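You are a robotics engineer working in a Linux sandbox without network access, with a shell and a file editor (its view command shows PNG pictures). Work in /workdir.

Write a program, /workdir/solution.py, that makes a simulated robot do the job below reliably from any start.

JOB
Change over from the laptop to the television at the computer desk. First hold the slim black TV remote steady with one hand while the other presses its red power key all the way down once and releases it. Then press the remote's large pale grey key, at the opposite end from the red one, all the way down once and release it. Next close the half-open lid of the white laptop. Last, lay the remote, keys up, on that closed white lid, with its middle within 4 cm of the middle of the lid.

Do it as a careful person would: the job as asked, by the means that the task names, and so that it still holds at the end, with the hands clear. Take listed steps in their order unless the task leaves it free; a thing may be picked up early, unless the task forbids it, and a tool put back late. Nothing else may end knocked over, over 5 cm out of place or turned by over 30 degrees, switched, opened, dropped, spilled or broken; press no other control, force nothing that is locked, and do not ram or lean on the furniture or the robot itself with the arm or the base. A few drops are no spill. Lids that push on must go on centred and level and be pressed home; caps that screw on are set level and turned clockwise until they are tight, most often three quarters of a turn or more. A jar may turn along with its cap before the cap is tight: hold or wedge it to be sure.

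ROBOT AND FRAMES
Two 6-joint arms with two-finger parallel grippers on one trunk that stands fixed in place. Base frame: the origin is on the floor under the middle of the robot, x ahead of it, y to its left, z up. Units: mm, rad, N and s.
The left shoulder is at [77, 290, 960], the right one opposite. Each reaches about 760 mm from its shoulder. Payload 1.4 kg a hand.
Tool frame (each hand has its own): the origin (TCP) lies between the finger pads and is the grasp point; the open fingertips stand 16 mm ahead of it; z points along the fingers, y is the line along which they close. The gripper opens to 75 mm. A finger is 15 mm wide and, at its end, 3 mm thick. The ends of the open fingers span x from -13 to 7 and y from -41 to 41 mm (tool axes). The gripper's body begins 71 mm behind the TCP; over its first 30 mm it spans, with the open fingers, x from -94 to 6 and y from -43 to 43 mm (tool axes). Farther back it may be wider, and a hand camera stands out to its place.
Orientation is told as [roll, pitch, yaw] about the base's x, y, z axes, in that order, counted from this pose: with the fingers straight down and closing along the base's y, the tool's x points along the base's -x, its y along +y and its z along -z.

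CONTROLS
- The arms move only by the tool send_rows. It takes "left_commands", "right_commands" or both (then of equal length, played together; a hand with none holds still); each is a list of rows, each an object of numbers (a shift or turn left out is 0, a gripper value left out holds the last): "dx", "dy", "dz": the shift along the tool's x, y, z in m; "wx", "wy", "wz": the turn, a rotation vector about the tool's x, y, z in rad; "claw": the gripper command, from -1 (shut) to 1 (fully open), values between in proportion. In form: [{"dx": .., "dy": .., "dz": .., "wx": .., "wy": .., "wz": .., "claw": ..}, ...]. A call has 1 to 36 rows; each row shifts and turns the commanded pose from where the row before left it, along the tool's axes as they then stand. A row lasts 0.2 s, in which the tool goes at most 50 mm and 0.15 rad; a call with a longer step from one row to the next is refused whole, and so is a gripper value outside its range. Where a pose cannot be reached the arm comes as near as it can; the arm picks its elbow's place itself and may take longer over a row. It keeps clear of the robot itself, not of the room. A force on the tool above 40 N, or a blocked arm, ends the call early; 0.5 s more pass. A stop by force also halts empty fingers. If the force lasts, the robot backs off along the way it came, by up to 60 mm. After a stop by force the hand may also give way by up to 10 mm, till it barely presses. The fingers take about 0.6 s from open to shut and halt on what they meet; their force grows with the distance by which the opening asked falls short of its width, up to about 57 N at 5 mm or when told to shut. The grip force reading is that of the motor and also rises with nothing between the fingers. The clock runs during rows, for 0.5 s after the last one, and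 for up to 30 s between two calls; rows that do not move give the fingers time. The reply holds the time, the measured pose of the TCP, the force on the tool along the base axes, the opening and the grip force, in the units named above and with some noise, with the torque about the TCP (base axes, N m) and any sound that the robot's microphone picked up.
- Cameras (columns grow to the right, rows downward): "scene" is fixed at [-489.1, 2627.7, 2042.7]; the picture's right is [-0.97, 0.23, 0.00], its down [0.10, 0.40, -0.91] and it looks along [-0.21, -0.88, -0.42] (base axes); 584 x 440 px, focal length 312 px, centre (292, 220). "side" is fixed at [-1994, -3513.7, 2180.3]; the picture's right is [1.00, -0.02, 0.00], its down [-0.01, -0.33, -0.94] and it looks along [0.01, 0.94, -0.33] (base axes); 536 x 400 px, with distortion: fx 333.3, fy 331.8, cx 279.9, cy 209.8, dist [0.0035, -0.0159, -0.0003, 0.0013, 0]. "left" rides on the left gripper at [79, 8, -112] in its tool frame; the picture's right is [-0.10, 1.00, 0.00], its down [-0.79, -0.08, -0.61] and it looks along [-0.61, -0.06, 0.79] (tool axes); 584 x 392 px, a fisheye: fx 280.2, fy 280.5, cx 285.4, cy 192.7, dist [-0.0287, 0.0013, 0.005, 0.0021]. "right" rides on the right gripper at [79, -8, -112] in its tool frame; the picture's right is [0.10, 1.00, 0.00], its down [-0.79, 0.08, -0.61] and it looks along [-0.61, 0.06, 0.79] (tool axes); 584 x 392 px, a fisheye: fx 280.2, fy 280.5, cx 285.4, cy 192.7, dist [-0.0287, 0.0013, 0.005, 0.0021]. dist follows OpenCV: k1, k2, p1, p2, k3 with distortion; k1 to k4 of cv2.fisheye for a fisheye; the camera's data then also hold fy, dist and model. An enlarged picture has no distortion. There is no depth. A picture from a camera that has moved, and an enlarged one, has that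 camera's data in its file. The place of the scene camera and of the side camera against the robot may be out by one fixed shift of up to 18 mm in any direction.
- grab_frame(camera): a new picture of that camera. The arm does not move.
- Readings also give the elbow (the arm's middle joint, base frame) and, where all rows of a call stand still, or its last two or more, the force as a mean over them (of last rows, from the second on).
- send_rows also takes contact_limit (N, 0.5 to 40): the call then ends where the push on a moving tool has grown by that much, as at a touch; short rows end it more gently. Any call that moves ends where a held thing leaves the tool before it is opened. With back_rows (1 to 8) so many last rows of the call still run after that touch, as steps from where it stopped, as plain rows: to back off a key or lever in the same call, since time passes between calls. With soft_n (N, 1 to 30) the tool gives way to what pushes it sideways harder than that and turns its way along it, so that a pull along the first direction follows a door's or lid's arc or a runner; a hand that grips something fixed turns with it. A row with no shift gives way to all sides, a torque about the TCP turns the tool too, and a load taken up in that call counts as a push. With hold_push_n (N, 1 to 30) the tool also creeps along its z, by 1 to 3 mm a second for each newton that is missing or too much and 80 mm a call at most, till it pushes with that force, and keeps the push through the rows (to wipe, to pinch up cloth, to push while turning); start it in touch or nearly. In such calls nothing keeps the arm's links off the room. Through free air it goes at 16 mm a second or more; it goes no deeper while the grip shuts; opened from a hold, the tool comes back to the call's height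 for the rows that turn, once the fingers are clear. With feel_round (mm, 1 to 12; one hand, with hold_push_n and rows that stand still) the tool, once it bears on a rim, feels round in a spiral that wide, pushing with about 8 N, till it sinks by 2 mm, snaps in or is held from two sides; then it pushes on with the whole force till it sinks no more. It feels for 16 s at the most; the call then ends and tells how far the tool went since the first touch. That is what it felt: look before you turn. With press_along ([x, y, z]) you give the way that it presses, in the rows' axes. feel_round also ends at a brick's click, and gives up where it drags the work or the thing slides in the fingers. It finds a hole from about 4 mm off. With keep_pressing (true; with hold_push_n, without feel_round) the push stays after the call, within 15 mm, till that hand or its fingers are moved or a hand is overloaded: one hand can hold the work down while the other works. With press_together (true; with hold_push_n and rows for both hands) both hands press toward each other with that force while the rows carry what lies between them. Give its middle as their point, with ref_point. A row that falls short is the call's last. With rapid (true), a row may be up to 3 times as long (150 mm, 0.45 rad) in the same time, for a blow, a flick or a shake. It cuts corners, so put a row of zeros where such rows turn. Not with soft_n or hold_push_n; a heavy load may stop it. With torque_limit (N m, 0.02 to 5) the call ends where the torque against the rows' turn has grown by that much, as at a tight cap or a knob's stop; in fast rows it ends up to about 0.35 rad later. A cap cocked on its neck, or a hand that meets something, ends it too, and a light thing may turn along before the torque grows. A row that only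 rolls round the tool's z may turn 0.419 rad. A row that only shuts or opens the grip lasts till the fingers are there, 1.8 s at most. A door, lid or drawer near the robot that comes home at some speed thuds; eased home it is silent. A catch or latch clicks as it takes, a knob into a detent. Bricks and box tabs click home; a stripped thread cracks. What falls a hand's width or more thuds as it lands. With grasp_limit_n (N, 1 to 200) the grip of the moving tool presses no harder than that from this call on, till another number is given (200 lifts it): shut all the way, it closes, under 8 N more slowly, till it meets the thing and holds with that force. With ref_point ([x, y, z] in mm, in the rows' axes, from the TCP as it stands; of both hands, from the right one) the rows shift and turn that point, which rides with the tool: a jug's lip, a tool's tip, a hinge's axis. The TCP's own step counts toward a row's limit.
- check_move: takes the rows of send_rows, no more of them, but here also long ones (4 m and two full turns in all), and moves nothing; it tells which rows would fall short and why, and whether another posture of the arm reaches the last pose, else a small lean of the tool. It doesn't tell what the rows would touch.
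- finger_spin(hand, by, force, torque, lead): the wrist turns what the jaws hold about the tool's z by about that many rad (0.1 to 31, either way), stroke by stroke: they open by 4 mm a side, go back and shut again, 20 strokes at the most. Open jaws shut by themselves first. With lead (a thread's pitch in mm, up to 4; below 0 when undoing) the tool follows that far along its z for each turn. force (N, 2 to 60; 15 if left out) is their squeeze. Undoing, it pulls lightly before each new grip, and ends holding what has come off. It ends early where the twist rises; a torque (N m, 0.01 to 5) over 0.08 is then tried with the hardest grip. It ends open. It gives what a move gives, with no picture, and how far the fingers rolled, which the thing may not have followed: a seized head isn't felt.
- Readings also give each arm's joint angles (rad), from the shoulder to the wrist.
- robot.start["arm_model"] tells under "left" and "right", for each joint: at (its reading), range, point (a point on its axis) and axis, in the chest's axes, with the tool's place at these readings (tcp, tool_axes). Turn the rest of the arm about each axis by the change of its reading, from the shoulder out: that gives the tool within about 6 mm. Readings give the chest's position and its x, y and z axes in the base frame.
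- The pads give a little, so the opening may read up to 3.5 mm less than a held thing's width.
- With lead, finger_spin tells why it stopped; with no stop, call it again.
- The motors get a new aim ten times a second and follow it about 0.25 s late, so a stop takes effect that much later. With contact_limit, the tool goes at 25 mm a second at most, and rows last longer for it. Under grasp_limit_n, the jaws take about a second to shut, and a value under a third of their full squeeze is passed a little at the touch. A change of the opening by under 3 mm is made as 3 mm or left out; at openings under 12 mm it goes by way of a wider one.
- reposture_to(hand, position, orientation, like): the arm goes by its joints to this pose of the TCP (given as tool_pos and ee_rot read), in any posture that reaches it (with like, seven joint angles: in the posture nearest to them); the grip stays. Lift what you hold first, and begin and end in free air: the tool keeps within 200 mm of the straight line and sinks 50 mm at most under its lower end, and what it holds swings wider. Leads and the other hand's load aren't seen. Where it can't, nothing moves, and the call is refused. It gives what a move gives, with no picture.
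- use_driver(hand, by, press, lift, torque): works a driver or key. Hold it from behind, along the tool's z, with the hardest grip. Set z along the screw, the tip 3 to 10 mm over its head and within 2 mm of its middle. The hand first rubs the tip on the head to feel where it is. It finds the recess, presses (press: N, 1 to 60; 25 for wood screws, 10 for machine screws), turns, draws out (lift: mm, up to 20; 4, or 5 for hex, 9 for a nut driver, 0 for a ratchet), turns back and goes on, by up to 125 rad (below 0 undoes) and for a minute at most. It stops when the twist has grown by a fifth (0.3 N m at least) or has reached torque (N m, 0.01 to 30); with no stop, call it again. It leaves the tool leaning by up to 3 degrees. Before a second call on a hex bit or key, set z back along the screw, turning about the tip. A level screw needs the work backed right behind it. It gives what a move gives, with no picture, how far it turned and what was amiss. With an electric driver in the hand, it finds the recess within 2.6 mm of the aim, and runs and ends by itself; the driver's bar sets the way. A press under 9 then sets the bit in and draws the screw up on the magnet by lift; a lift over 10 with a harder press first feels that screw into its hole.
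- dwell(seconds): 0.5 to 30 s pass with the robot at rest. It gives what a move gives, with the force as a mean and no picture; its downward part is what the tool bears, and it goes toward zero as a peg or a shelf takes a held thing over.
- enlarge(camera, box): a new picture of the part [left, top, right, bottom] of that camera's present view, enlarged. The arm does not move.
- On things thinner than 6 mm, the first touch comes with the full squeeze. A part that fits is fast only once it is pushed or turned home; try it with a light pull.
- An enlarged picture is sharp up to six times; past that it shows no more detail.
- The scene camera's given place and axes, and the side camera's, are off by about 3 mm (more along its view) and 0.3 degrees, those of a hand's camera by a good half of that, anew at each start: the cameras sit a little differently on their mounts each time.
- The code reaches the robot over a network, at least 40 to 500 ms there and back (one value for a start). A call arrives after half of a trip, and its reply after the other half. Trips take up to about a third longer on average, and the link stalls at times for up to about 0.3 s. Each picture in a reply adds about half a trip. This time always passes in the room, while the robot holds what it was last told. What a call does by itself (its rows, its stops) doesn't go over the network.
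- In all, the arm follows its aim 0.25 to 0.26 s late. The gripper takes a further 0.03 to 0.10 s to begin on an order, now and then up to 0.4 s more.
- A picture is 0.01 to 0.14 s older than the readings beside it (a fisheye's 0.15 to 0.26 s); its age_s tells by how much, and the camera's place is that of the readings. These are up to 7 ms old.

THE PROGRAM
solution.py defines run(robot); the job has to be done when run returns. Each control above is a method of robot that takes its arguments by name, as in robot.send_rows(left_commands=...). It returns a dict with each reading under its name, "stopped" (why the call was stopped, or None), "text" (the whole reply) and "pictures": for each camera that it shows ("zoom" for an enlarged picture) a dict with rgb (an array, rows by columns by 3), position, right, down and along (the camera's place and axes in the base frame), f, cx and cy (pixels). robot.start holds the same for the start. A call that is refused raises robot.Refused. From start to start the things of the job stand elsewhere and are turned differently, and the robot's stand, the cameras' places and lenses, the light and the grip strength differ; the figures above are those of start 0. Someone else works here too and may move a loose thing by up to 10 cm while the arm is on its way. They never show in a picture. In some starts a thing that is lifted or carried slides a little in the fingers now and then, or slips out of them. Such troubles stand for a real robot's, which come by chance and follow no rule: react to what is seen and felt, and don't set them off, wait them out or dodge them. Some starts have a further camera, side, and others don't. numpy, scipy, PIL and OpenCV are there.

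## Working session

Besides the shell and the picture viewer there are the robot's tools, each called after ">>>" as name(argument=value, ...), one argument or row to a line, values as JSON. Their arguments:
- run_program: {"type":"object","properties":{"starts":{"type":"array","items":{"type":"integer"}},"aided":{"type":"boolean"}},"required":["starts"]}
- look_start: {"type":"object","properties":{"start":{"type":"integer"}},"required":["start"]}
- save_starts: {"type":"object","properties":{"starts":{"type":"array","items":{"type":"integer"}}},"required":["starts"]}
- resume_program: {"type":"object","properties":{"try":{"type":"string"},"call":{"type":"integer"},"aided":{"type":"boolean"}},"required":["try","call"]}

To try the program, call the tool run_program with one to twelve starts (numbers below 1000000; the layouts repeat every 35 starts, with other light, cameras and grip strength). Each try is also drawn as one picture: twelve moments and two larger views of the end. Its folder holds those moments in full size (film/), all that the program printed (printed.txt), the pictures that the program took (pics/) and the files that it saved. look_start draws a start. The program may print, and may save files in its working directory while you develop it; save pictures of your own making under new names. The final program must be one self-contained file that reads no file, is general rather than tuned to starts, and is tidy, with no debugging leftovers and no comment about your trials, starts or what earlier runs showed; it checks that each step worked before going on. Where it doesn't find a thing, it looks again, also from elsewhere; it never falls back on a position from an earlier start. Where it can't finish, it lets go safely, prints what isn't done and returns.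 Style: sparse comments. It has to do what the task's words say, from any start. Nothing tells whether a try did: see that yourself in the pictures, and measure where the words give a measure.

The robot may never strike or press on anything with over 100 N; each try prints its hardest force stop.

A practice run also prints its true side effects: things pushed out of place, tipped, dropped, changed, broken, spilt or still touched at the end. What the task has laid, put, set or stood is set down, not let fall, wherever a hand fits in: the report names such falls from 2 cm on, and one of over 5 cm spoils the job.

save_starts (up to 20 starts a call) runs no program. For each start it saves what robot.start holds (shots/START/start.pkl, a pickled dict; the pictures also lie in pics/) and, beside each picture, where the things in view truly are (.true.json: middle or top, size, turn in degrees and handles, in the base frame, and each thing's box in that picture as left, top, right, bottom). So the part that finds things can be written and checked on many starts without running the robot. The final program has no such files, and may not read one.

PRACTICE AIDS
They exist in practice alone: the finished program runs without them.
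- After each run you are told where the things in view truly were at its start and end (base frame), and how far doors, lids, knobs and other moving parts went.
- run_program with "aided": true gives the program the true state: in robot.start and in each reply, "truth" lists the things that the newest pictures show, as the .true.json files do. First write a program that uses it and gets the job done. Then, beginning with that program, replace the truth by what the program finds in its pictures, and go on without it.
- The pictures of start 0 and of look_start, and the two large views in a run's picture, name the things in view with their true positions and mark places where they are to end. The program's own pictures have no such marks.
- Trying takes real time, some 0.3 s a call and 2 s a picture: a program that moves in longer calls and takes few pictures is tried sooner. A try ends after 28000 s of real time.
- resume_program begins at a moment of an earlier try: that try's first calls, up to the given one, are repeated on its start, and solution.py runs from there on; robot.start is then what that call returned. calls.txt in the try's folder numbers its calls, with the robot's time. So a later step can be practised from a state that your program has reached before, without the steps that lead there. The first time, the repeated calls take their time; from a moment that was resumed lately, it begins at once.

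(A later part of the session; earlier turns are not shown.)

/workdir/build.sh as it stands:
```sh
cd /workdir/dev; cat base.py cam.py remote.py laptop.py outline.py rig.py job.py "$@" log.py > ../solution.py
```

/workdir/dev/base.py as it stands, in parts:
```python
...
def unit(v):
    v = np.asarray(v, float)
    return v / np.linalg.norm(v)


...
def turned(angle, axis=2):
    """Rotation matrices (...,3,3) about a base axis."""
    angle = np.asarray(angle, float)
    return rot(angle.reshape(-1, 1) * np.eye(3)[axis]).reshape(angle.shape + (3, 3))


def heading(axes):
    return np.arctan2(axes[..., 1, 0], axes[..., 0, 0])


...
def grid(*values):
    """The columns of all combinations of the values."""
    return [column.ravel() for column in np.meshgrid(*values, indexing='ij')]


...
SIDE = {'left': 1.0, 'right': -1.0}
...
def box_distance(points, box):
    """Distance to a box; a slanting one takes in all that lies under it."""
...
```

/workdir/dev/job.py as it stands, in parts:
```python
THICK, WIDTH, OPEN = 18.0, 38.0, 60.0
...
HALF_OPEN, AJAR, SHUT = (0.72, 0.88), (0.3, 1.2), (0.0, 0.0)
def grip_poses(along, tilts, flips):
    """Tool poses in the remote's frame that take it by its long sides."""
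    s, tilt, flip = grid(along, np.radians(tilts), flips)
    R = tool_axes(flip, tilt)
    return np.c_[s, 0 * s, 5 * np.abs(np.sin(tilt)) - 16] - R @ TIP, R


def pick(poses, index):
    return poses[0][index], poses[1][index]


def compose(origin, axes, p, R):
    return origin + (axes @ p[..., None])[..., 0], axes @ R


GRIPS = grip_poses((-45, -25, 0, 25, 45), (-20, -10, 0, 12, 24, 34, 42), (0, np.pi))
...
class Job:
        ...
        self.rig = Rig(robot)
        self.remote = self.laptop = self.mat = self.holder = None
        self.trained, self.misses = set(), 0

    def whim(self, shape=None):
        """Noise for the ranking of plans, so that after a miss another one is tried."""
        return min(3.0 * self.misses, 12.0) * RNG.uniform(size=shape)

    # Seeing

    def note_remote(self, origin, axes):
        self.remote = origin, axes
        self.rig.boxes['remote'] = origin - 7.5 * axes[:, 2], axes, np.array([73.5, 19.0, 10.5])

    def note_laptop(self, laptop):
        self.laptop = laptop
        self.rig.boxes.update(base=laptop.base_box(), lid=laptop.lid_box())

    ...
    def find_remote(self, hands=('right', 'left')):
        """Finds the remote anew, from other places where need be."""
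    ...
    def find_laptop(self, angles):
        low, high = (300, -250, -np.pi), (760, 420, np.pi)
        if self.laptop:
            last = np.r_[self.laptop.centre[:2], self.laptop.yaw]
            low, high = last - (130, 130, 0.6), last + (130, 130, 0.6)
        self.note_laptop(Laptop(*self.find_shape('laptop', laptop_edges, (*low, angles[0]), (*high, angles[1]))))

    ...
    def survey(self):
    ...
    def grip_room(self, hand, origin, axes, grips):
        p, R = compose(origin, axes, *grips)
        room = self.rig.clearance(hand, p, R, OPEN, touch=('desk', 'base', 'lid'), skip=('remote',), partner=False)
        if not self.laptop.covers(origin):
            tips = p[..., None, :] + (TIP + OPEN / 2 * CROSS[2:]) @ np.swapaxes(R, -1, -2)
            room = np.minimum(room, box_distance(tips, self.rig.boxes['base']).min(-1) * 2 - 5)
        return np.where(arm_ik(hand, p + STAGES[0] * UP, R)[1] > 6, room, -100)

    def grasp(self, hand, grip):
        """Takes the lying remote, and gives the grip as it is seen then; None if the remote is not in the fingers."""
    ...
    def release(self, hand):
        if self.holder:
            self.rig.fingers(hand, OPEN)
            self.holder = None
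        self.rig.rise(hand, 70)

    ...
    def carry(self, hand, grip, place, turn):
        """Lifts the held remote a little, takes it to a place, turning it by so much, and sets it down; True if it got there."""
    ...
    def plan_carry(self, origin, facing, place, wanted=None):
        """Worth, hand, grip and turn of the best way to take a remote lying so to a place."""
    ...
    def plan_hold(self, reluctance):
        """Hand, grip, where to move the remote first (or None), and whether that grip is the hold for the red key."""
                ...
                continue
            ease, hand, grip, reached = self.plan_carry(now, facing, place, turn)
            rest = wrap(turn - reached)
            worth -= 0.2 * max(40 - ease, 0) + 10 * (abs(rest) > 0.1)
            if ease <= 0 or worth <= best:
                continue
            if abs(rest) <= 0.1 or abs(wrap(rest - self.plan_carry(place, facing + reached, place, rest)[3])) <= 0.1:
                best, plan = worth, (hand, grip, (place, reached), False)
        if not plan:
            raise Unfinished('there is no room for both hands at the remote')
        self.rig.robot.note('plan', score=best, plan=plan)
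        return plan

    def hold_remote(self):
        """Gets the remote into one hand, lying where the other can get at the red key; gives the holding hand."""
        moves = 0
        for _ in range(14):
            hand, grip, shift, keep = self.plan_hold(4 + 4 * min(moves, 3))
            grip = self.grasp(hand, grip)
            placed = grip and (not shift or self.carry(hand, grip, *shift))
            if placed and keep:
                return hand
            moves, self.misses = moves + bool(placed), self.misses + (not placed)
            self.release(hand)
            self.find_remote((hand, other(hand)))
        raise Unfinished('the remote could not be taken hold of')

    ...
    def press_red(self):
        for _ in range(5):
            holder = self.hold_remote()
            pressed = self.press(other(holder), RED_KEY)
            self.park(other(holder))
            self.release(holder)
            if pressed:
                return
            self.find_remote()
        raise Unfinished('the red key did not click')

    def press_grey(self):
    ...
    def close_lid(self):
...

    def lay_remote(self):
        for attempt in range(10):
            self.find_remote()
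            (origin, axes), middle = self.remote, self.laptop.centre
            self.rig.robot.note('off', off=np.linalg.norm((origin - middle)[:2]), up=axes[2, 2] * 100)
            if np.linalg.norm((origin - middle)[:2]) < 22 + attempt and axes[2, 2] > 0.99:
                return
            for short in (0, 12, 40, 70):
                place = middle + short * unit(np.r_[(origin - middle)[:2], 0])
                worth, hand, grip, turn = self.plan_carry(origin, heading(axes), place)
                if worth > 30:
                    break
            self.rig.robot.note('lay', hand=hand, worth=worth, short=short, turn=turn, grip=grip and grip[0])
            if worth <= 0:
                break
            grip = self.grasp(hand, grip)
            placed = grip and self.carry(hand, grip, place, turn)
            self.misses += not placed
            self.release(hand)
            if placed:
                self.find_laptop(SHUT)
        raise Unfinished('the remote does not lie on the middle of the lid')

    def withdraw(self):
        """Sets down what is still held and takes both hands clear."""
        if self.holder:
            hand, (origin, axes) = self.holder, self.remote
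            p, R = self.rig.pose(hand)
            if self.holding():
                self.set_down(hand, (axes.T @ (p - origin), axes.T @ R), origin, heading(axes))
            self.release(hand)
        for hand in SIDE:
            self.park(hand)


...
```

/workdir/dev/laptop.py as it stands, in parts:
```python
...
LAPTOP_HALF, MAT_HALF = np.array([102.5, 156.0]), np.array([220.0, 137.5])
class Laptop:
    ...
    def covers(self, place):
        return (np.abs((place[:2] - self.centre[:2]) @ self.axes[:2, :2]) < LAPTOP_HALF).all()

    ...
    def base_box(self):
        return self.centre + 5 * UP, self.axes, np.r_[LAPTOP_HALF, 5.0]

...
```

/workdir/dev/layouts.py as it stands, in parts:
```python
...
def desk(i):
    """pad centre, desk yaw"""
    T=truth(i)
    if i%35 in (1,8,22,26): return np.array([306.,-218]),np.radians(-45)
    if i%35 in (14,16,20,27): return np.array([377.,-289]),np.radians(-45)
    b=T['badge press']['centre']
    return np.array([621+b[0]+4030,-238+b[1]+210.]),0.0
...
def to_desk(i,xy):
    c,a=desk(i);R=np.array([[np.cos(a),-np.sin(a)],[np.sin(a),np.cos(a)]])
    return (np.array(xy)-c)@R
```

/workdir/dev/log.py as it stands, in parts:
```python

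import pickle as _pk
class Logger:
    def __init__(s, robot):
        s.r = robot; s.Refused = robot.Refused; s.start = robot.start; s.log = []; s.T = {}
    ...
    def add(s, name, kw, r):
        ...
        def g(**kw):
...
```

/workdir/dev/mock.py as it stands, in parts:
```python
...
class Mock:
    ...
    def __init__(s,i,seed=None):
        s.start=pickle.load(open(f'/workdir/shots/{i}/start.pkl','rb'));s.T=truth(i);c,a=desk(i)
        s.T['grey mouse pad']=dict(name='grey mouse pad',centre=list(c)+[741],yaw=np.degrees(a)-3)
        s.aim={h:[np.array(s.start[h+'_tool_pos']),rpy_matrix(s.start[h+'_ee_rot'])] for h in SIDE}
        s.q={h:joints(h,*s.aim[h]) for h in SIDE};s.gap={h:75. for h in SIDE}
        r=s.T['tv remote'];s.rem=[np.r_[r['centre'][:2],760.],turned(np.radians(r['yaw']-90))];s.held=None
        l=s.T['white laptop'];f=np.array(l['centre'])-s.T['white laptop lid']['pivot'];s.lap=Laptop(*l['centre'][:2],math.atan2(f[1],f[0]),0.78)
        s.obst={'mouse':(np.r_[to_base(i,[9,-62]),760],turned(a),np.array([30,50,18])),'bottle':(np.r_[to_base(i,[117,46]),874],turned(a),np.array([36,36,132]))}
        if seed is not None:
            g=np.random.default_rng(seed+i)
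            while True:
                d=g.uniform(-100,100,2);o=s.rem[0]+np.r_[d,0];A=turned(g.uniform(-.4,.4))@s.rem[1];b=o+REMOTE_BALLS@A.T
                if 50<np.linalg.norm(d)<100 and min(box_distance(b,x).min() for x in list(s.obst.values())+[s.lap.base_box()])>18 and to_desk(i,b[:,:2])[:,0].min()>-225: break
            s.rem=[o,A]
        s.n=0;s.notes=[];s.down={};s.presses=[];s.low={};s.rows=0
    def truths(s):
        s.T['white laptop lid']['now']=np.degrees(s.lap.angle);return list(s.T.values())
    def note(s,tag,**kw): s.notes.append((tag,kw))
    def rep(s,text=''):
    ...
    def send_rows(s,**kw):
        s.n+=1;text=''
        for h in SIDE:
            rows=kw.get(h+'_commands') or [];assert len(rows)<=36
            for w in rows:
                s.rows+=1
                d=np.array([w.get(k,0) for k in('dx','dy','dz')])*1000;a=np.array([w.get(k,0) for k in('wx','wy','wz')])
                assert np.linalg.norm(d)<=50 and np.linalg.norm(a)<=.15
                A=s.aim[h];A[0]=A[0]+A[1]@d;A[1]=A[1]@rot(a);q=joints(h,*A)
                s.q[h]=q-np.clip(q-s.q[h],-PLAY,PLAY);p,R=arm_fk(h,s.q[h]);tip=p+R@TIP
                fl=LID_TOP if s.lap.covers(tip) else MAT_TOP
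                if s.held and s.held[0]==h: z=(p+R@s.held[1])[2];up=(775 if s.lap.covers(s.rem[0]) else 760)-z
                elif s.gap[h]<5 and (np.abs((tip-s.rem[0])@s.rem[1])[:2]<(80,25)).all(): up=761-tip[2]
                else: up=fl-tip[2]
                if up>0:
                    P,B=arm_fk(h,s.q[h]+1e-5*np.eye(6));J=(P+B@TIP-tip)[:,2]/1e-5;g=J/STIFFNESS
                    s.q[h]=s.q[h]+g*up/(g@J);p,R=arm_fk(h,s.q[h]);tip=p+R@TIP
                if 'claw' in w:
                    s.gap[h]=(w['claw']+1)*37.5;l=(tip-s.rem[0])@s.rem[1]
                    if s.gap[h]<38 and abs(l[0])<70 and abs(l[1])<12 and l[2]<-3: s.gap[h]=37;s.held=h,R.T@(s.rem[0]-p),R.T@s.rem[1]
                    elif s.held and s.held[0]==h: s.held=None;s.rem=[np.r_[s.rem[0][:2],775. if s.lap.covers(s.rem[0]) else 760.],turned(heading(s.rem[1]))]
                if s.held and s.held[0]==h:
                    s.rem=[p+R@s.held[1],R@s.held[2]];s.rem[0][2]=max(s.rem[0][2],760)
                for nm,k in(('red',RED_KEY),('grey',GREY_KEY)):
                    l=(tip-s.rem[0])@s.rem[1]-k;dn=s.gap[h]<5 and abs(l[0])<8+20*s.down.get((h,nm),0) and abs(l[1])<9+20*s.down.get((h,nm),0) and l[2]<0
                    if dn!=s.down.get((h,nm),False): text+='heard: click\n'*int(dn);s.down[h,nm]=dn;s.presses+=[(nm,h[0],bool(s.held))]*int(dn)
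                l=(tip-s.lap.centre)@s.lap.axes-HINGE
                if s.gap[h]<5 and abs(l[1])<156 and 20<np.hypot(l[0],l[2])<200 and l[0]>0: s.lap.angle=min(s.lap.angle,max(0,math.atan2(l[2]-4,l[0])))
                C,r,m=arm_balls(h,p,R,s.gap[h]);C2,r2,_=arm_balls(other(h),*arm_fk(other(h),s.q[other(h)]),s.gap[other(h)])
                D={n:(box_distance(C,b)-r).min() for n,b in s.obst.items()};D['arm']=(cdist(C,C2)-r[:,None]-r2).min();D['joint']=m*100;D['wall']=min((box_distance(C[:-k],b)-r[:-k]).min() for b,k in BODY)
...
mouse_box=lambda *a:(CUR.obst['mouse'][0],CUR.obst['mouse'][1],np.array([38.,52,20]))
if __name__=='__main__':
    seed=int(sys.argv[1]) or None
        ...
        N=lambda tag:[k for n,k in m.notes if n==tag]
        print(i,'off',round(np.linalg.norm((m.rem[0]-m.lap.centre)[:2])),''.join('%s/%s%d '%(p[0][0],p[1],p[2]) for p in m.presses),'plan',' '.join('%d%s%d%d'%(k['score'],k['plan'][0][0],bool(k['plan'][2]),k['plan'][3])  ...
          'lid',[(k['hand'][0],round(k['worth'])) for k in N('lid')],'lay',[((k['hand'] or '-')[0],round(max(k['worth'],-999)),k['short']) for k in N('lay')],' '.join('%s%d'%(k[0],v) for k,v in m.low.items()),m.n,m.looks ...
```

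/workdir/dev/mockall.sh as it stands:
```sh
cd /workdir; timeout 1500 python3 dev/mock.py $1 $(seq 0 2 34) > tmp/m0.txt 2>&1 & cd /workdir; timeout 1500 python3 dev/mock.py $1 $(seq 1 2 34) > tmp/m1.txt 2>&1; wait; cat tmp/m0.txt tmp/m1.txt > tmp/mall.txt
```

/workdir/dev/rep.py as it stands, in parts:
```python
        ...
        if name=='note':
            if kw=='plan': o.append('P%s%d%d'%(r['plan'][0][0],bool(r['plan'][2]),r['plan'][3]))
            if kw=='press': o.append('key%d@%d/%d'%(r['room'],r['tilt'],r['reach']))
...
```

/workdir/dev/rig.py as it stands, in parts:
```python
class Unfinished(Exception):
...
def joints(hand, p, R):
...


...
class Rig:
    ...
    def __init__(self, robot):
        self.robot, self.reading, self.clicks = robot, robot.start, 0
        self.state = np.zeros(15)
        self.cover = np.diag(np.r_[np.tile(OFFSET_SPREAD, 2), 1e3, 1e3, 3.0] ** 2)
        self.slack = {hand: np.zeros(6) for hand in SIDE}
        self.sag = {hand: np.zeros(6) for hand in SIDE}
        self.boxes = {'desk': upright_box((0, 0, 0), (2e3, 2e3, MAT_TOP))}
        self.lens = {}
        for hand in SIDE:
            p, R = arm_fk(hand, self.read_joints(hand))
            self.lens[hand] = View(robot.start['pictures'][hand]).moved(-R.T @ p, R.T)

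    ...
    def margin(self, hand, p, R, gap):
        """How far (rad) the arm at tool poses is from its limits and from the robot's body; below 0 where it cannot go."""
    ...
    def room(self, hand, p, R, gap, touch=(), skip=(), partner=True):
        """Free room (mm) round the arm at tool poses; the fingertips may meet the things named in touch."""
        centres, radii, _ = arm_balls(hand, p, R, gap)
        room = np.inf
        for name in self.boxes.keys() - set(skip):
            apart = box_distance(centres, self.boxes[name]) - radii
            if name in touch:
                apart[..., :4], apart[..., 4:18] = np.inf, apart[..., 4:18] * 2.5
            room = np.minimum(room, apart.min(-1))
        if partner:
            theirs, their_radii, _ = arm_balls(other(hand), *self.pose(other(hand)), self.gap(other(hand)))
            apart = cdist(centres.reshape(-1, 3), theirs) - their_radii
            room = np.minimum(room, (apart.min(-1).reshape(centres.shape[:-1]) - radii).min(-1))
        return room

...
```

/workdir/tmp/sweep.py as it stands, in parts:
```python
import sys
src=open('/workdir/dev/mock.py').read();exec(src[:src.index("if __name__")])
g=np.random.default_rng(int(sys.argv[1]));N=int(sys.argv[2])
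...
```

```bash
cd /workdir && python3 - <<'EOF'
s=open('dev/rig.py').read()
s=s.replace("self.robot, self.reading, self.clicks = robot, robot.start, 0","self.robot, self.reading, self.clicks, self.daring = robot, robot.start, 0, 0")
s=s.replace("""            room = np.minimum(room, apart.min(-1))
        if partner:""","""            room = np.minimum(room, apart.min(-1) + self.daring)
        if partner:""")
open('dev/rig.py','w').write(s)
s=open('dev/job.py').read()
s=s.replace("""        if not plan:
            raise Unfinished('there is no room for both hands at the remote')
        self.rig.robot.note('plan', score=best, plan=plan)
        return plan
""","""        self.rig.robot.note('plan', score=best, plan=plan, daring=self.rig.daring)
        return plan
""")
s=s.replace("""            hand, grip, shift, keep = self.plan_hold(4 + 4 * min(moves, 3))
""","""            hand, grip, shift, keep = self.make_plan(self.plan_hold, 4 + 4 * min(moves, 3))
""")
s=s.replace("""    # Seeing
""","""    def make_plan(self, planner, *args):
        \"\"\"A plan with the usual margins round the arms or, where there is none, with slimmer ones.\"\"\"
        for self.rig.daring in (0, 7, 14):
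            if plan := planner(*args):
                return plan
        raise Unfinished('there is no room for the hands at the remote')

    # Seeing
""")
old=s[s.index("    def lay_remote("):s.index("    def withdraw(")]
new='''    def plan_lay(self):
        """Hand, grip, place and turn; at the limit of reach the place falls short of the lid's middle."""
        (origin, axes), middle = self.remote, self.laptop.centre
        for short in (0, 12, 40, 70):
            place = middle + short * unit(np.r_[(origin - middle)[:2], 0])
            worth, hand, grip, turn = self.plan_carry(origin, heading(axes), place)
            if worth > 30:
                break
        self.rig.robot.note('lay', hand=hand, worth=worth, short=short, turn=turn, grip=grip and grip[0])
        return (hand, grip, place, turn) if worth > 0 else None

    def lay_remote(self):
        for attempt in range(12):
            self.find_remote()
            origin, axes = self.remote
            self.rig.robot.note('off', off=np.linalg.norm((origin - self.laptop.centre)[:2]), up=axes[2, 2] * 100)
            if np.linalg.norm((origin - self.laptop.centre)[:2]) < 22 + min(attempt, 8) and axes[2, 2] > 0.99:
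                return
            hand, grip, place, turn = self.make_plan(self.plan_lay)
            grip = self.grasp(hand, grip)
            placed = grip and self.carry(hand, grip, place, turn)
            self.misses += not placed
            self.release(hand)
            if placed:
                self.find_laptop(SHUT)
        raise Unfinished('the remote does not lie on the middle of the lid')

'''
s=s.replace(old,new)
s=s.replace("""            self.release(holder)
            if pressed:
                return""","""            self.release(holder)
            self.rig.daring = 0
            if pressed:
                return""")
open('dev/job.py','w').write(s)

s=open('dev/mock.py').read()
old=s[s.index("        if seed is not None:"):s.index("        s.n=0;s.notes")]
s=s.replace(old,"        s.g=seed and np.random.default_rng(seed+i);s.i=i;s.shoves=0;s.shove(1)\n")
s=s.replace("    def truths(s):","""    def shove(s,chance):
        if not s.g or s.shoves>2 or s.g.uniform()>chance or s.lap.covers(s.rem[0]): return
        c,a=desk(s.i);s.shoves+=1
        for _ in range(500):
            d=s.g.uniform(-100,100,2);o=s.rem[0]+np.r_[d,0];b=o+np.stack(grid(np.linspace(-73,73,9),(-19.,19.),[-9.]),-1)@s.rem[1].T
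            if 45<np.linalg.norm(d)<100 and min(box_distance(b,x).min() for x in list(s.obst.values())+[s.lap.base_box()])>15 and (np.abs((b-np.r_[c,0])@turned(a-.052))[:,:2]<MAT_HALF+5).all(): s.rem[0]=o;return
    def truths(s):""")
s=s.replace("turned(heading(s.rem[1]))]\n                if s.held and","turned(heading(s.rem[1]))];s.pending=s.n+3\n                if s.held and")
s=s.replace("        s.n+=1;text=''\n","        s.n+=1;text=''\n        if s.n==getattr(s,'pending',0) and not s.held: s.shove(.5)\n")
s=s.replace("""' '.join('%d%s%d%d'%(k['score'],k['plan'][0][0],bool(k['plan'][2]),k['plan'][3]) for k in N('plan'))""","""' '.join('%d%s%d%d'%(k['score'],k['plan'][0][0],bool(k['plan'][2]),k['plan'][3]) if k['plan'] else 'NONE' for k in N('plan'))""")
open('dev/mock.py','w').write(s)
s=open('dev/rep.py').read()
s=s.replace("""o.append('P%s%d%d'%(r['plan'][0][0],bool(r['plan'][2]),r['plan'][3]))""","""o.append('P%s%d%d'%(r['plan'][0][0],bool(r['plan'][2]),r['plan'][3]) if r['plan'] else 'NONE')""")
open('dev/rep.py','w').write(s)
EOF
bash dev/mockall.sh 100;  sort -n tmp/mall.txt | cut -c1-220
```

```text
0 off 3 r/r1 g/r0  plan 85r10 96l01 82r10 95l01 pr 42@8/430 40@8/405 lid [('l', 33)] lay [('r', 57, 0)] m42 b78 a46 j2 w104 l18 r32 121 43 24s
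Not done: lay the remote on the lid (there is no room for the hands at the remote).
1 off 4 r/r1 g/r0  plan 89r10 99l01 pr 33@8/261 47@8/394 47@8/351 lid [('l', 33)] lay [('l', 56, 0)] m36 b45 a30 j9 w22 l16 r29 105 36 16s
2 off 3 r/r1 g/r0  plan 88r10 99l01 pr 31@8/391 41@8/428 lid [('l', 28)] lay [('r', 54, 0)] m50 b59 a33 j7 w128 l17 r51 100 33 13s
3 off 3 r/r1 g/r0  plan 67r10 84l01 pr 33@8/488 39@8/457 47@8/471 lid [('l', 20)] lay [('r', 53, 0)] m44 b68 a31 j3 w93 l10 r48 104 35 19s
4 off 2 r/r1 g/r0  plan 88r10 99l01 98l01 pr 46@8/359 47@8/387 lid [('l', 32)] lay [('l', 55, 0)] m42 b64 a43 j9 w106 l16 r24 102 35 14s
5 off 3 r/r1 g/r0  plan 86r10 95l01 pr 30@8/441 47@8/473 47@8/483 lid [('l', 31)] lay [('r', 49, 40), ('l', 56, 0)] m41 b84 a27 j4 w126 l16 r47 124 44 13s
6 off 3 r/r1 g/r0  plan 84r10 92l01 82r10 90l01 pr 36@8/452 30@8/399 47@8/433 lid [('l', 31)] lay [('r', 56, 0)] m33 b38 a35 j8 w73 l23 r26 123 44 24s
7 off 1 r/r1 g/r0  plan 83r10 93l01 81r10 90l01 77r10 88l01 pr 27@8/441 44@8/479 lid [('l', 28)] lay [('l', 52, 0)] m41 b74 a24 j3 w126 l16 r27 142 53 29s
8 off 411 r/l1 g/r0  plan 89r11 pr 35@18/396 31@8/227 12@8/166 lid [('l', 33)] lay [('-', 0, 70), ('-', 0, 70), ('-', 0, 70)] m32 b49 a33 j8 w5 l20 r31 72 20 9s
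9 off 2 r/r1 g/r0  plan 65l10 77r10 73r10 66r10 72r10 58r10 79l01 pr 41@18/516 33@18/565 lid [('l', 31)] lay [('l', 44, 0)] m69 b139 a37 j2 w121 l18 r33 148 60 32s
10 off 2 r/r1 g/r0  plan 87r10 96l01 pr 31@8/440 46@8/478 46@8/532 lid [('l', 32)] lay [('l', 44, 0)] m45 b97 a33 j5 w117 l15 r65 101 33 11s
11 off 3 r/r1 g/r0  plan 89r10 99l01 pr 31@8/383 42@8/410 lid [('l', 31)] lay [('r', 55, 0)] m63 b76 a29 j3 w119 l28 r95 101 32 11s
12 off 10 r/l1 g/r0  plan 53r10 63r01 pr 33@28/621 47@8/490 47@8/484 lid [('l', 29)] lay [('r', 49, 12)] m73 b128 a32 j3 w120 l26 r70 101 35 14s
13 off 3 r/r1 g/r0  plan 88r10 99l01 pr 37@8/395 47@8/338 47@8/350 lid [('l', 31)] lay [('r', 55, 0)] m39 b81 a37 j2 w76 l27 r47 106 36 12s
14 off 3 r/r1 g/r0  plan 90r10 99l01 pr 30@8/196 47@8/293 lid [('l', 29)] lay [('l', 55, 0)] m28 b62 a31 j3 w19 l23 r26 104 34 14s
15 off 3 r/r1 g/r0  plan 79r10 85l01 76r10 85l01 68r10 79l01 pr 38@18/501 44@8/449 lid [('l', 31)] lay [('r', 53, 0)] m53 b85 a37 j4 w114 l18 r36 140 52 45s
16 off 3 r/r1 g/r0  plan 90r10 99l01 pr 32@8/215 47@8/320 47@8/289 lid [('l', 30)] lay [('l', 56, 0)] m48 b67 a28 j4 w36 l24 r57 103 36 14s
17 off 3 r/r1 g/r0  plan 86r10 95l01 pr 31@8/440 46@8/478 lid [('l', 31)] lay [('l', 52, 0)] m58 b142 a33 j9 w122 l24 r60 102 33 11s
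18 off 3 r/r1 g/r0  plan 66r10 77r10 87l01 72r10 84l01 66r10 84l01 pr 39@18/500 39@8/450 lid [('l', 31)] lay [('r', 55, 0)] m37 b87 a38 j-17 w114 l15 r21 155 60 39s
19 off 1 r/r1 g/r0  plan 89r10 99l01 pr 33@8/335 47@8/410 lid [('l', 33)] lay [('l', 56, 0)] m45 b59 a33 j2 w110 l19 r22 101 33 14s
20 off 3 r/r1 g/r0  plan 90r10 99l01 87r10 99l01 pr 45@8/213 47@8/319 33@8/284 lid [('l', 29)] lay [('r', 34, 0)] m16 b48 a42 j2 w13 l19 r27 125 48 24s
21 off 3 r/r1 g/r0  plan 82r10 95l01 pr 36@8/450 47@8/400 lid [('l', 31)] lay [('r', 55, 0)] m45 b51 a35 j3 w93 l13 r65 103 34 13s
22 off 1 r/l1 g/r0  plan 89r11 pr 30@18/357 40@8/263 lid [('l', 33)] lay [('l', 60, 0)] m31 b35 a26 j9 w22 l26 r67 90 28 9s
23 off 3 r/r1 g/r0  plan 89r10 99l01 pr 31@8/383 35@8/410 lid [('l', 28)] lay [('r', 54, 0)] m36 b77 a29 j7 w93 l16 r50 102 33 13s
24 off 3 r/r1 g/r0  plan 88r10 99l01 pr 31@8/392 47@8/432 46@8/437 lid [('l', 33)] lay [('r', 54, 0)] m56 b72 a33 j3 w130 l16 r70 104 37 12s
25 off 3 r/r1 g/r0  plan 89r10 96l01 pr 32@8/383 47@8/413 lid [('l', 33)] lay [('l', 55, 0)] m43 b63 a31 j6 w116 l20 r73 102 33 14s
26 off 2 r/r1 g/l0  plan 88r10 99l01 89l11 pr 31@8/277 47@8/390 lid [('l', 32)] lay [('l', 59, 0)] m21 b44 a33 j9 w9 l18 r17 113 42 22s
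27 off 3 r/r1 g/r0  plan 90r10 99l01 pr 36@8/247 47@8/358 47@8/343 lid [('l', 29)] lay [('r', 54, 0)] m38 b66 a36 j3 w23 l21 r68 104 35 15s
28 off 3 r/r1 g/r0  plan 90r10 99l01 pr 36@8/358 47@8/377 lid [('l', 33)] lay [('r', 56, 0)] m41 b101 a35 j3 w94 l17 r21 101 32 12s
29 off 3 r/r1 g/r0  plan 89r10 99l01 pr 31@8/342 31@8/383 lid [('l', 33)] lay [('l', 56, 0)] m55 b55 a33 j9 w103 l20 r87 100 32 13s
30 off 3 r/r1 g/r0  plan 87r10 99l01 86r10 97l01 94l01 pr 30@8/374 44@8/410 lid [('l', 31)] lay [('l', 56, 0)] m37 b72 a27 j3 w112 l18 r21 123 45 22s
31 off 3 r/r1 g/r0  plan 86r10 96l01 84r10 96l01 pr 30@8/429 47@8/405 lid [('l', 32)] lay [('r', 53, 0)] m36 b69 a28 j4 w93 l17 r18 119 43 22s
32 off 3 r/r1 g/r0  plan 87r10 99l01 87r10 99l01 82r10 94l01 pr 35@8/384 47@8/413 lid [('l', 33)] lay [('l', 55, 0)] m43 b41 a33 j5 w101 l19 r42 137 54 29s
33 off 3 r/r1 g/r0  plan 88r10 99l01 pr 31@8/394 47@8/327 lid [('l', 33)] lay [('r', 55, 0)] m40 b91 a29 j7 w68 l18 r49 103 34 10s
34 off 3 r/r1 g/r0  plan 88r10 99l01 87r10 82r10 98l01 pr 46@8/331 47@8/349 lid [('l', 31)] lay [('r', 54, 0)] m47 b71 a47 j4 w96 l27 r51 135 51 33s
```

```bash
cd /workdir && cat > tmp/np.py <<'EOF'
import sys
src=open('/workdir/dev/mock.py').read();exec(src[:src.index("if __name__")])
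G2=grip_poses((-58,-45, -25, 0, 25, 45,58), (-42,-32,-20, -10, 0, 12, 24, 34, 42,52), (0, np.pi))
i=8;m=Mock(i,100);job=Job(m);job.survey();job.press_red();job.press_grey();job.close_lid();job.find_remote()
o,A=job.remote;print(i,o,np.degrees(heading(A)),to_desk(i,o[None,:2]))
for h in SIDE:
      for G in (GRIPS,G2):
        r=job.grip_room(h,o,turned(heading(A)),G)
        j=r.argmax();p,R=compose(o,turned(heading(A)),*pick(G,j));print('  ',h,r.max().round(),G[0][j],np.degrees(np.arccos(-R[2,2])).round(),np.degrees(joints(h,p,R)),'margin %.3f'%job.rig.margin(h,p,R,OPEN),{k:round(float(job.rig.room(h,p,R,OPEN,touch=('desk','base','lid'),skip=set(job.rig.boxes)-{k},partner=False))) for k in ('desk','mouse','lid','back')})
EOF
python3 tmp/np.py; V=v python3 dev/mock.py 100 18 | cut -c1-250
```

```text
8 [ 190.6 -140.3  760. ] -89.9123345869599 [[-136.6  -26.7]]
   left -100.0 [-39.5   0.    0.7] 20.0 [-75.3  88.7  13.8  96.9   4.9  13.7] margin -0.180 {'desk': 38, 'mouse': 20, 'lid': 226, 'back': 64}
   left -100.0 [-47.3   0.   -0.8] 42.0 [-76.3  95.   13.8 112.4   9.   10.2] margin -0.476 {'desk': -42, 'mouse': -10, 'lid': 229, 'back': 47}
   right -100.0 [-39.5   0.    0.7] 20.0 [ 37.7  13.3 164.7 -10.5  15.7 129.4] margin -0.201 {'desk': 38, 'mouse': 20, 'lid': 226, 'back': 112}
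   right -100.0 [-47.3   0.   -0.8] 42.0 [ 25.7  39.  170.4 -50.6  37.1 122.9] margin -0.166 {'desk': -42, 'mouse': 20, 'lid': 229, 'back': 72}
   joint -17 call 62 left [ 495.7 -175.1  859.5] [-47.2  77.1  14.6  48.4  -1.8   2.1] ['press_red', 'hold_remote', 'release', 'rise', 'glide', 'follow', 'send']
18 off 3 r/r1 g/r0  plan 66r10 77r10 87l01 72r10 85l01 64r10 83l01 pr 38@18/501 39@8/450 lid [('l', 31)] lay [('r', 55, 0)] m37 b83 a37 j-17 w113 l15 r21 155 60 39s
```

```bash
cd /workdir && bash build.sh && python3 -m py_compile solution.py
```

```text
(no output)
```

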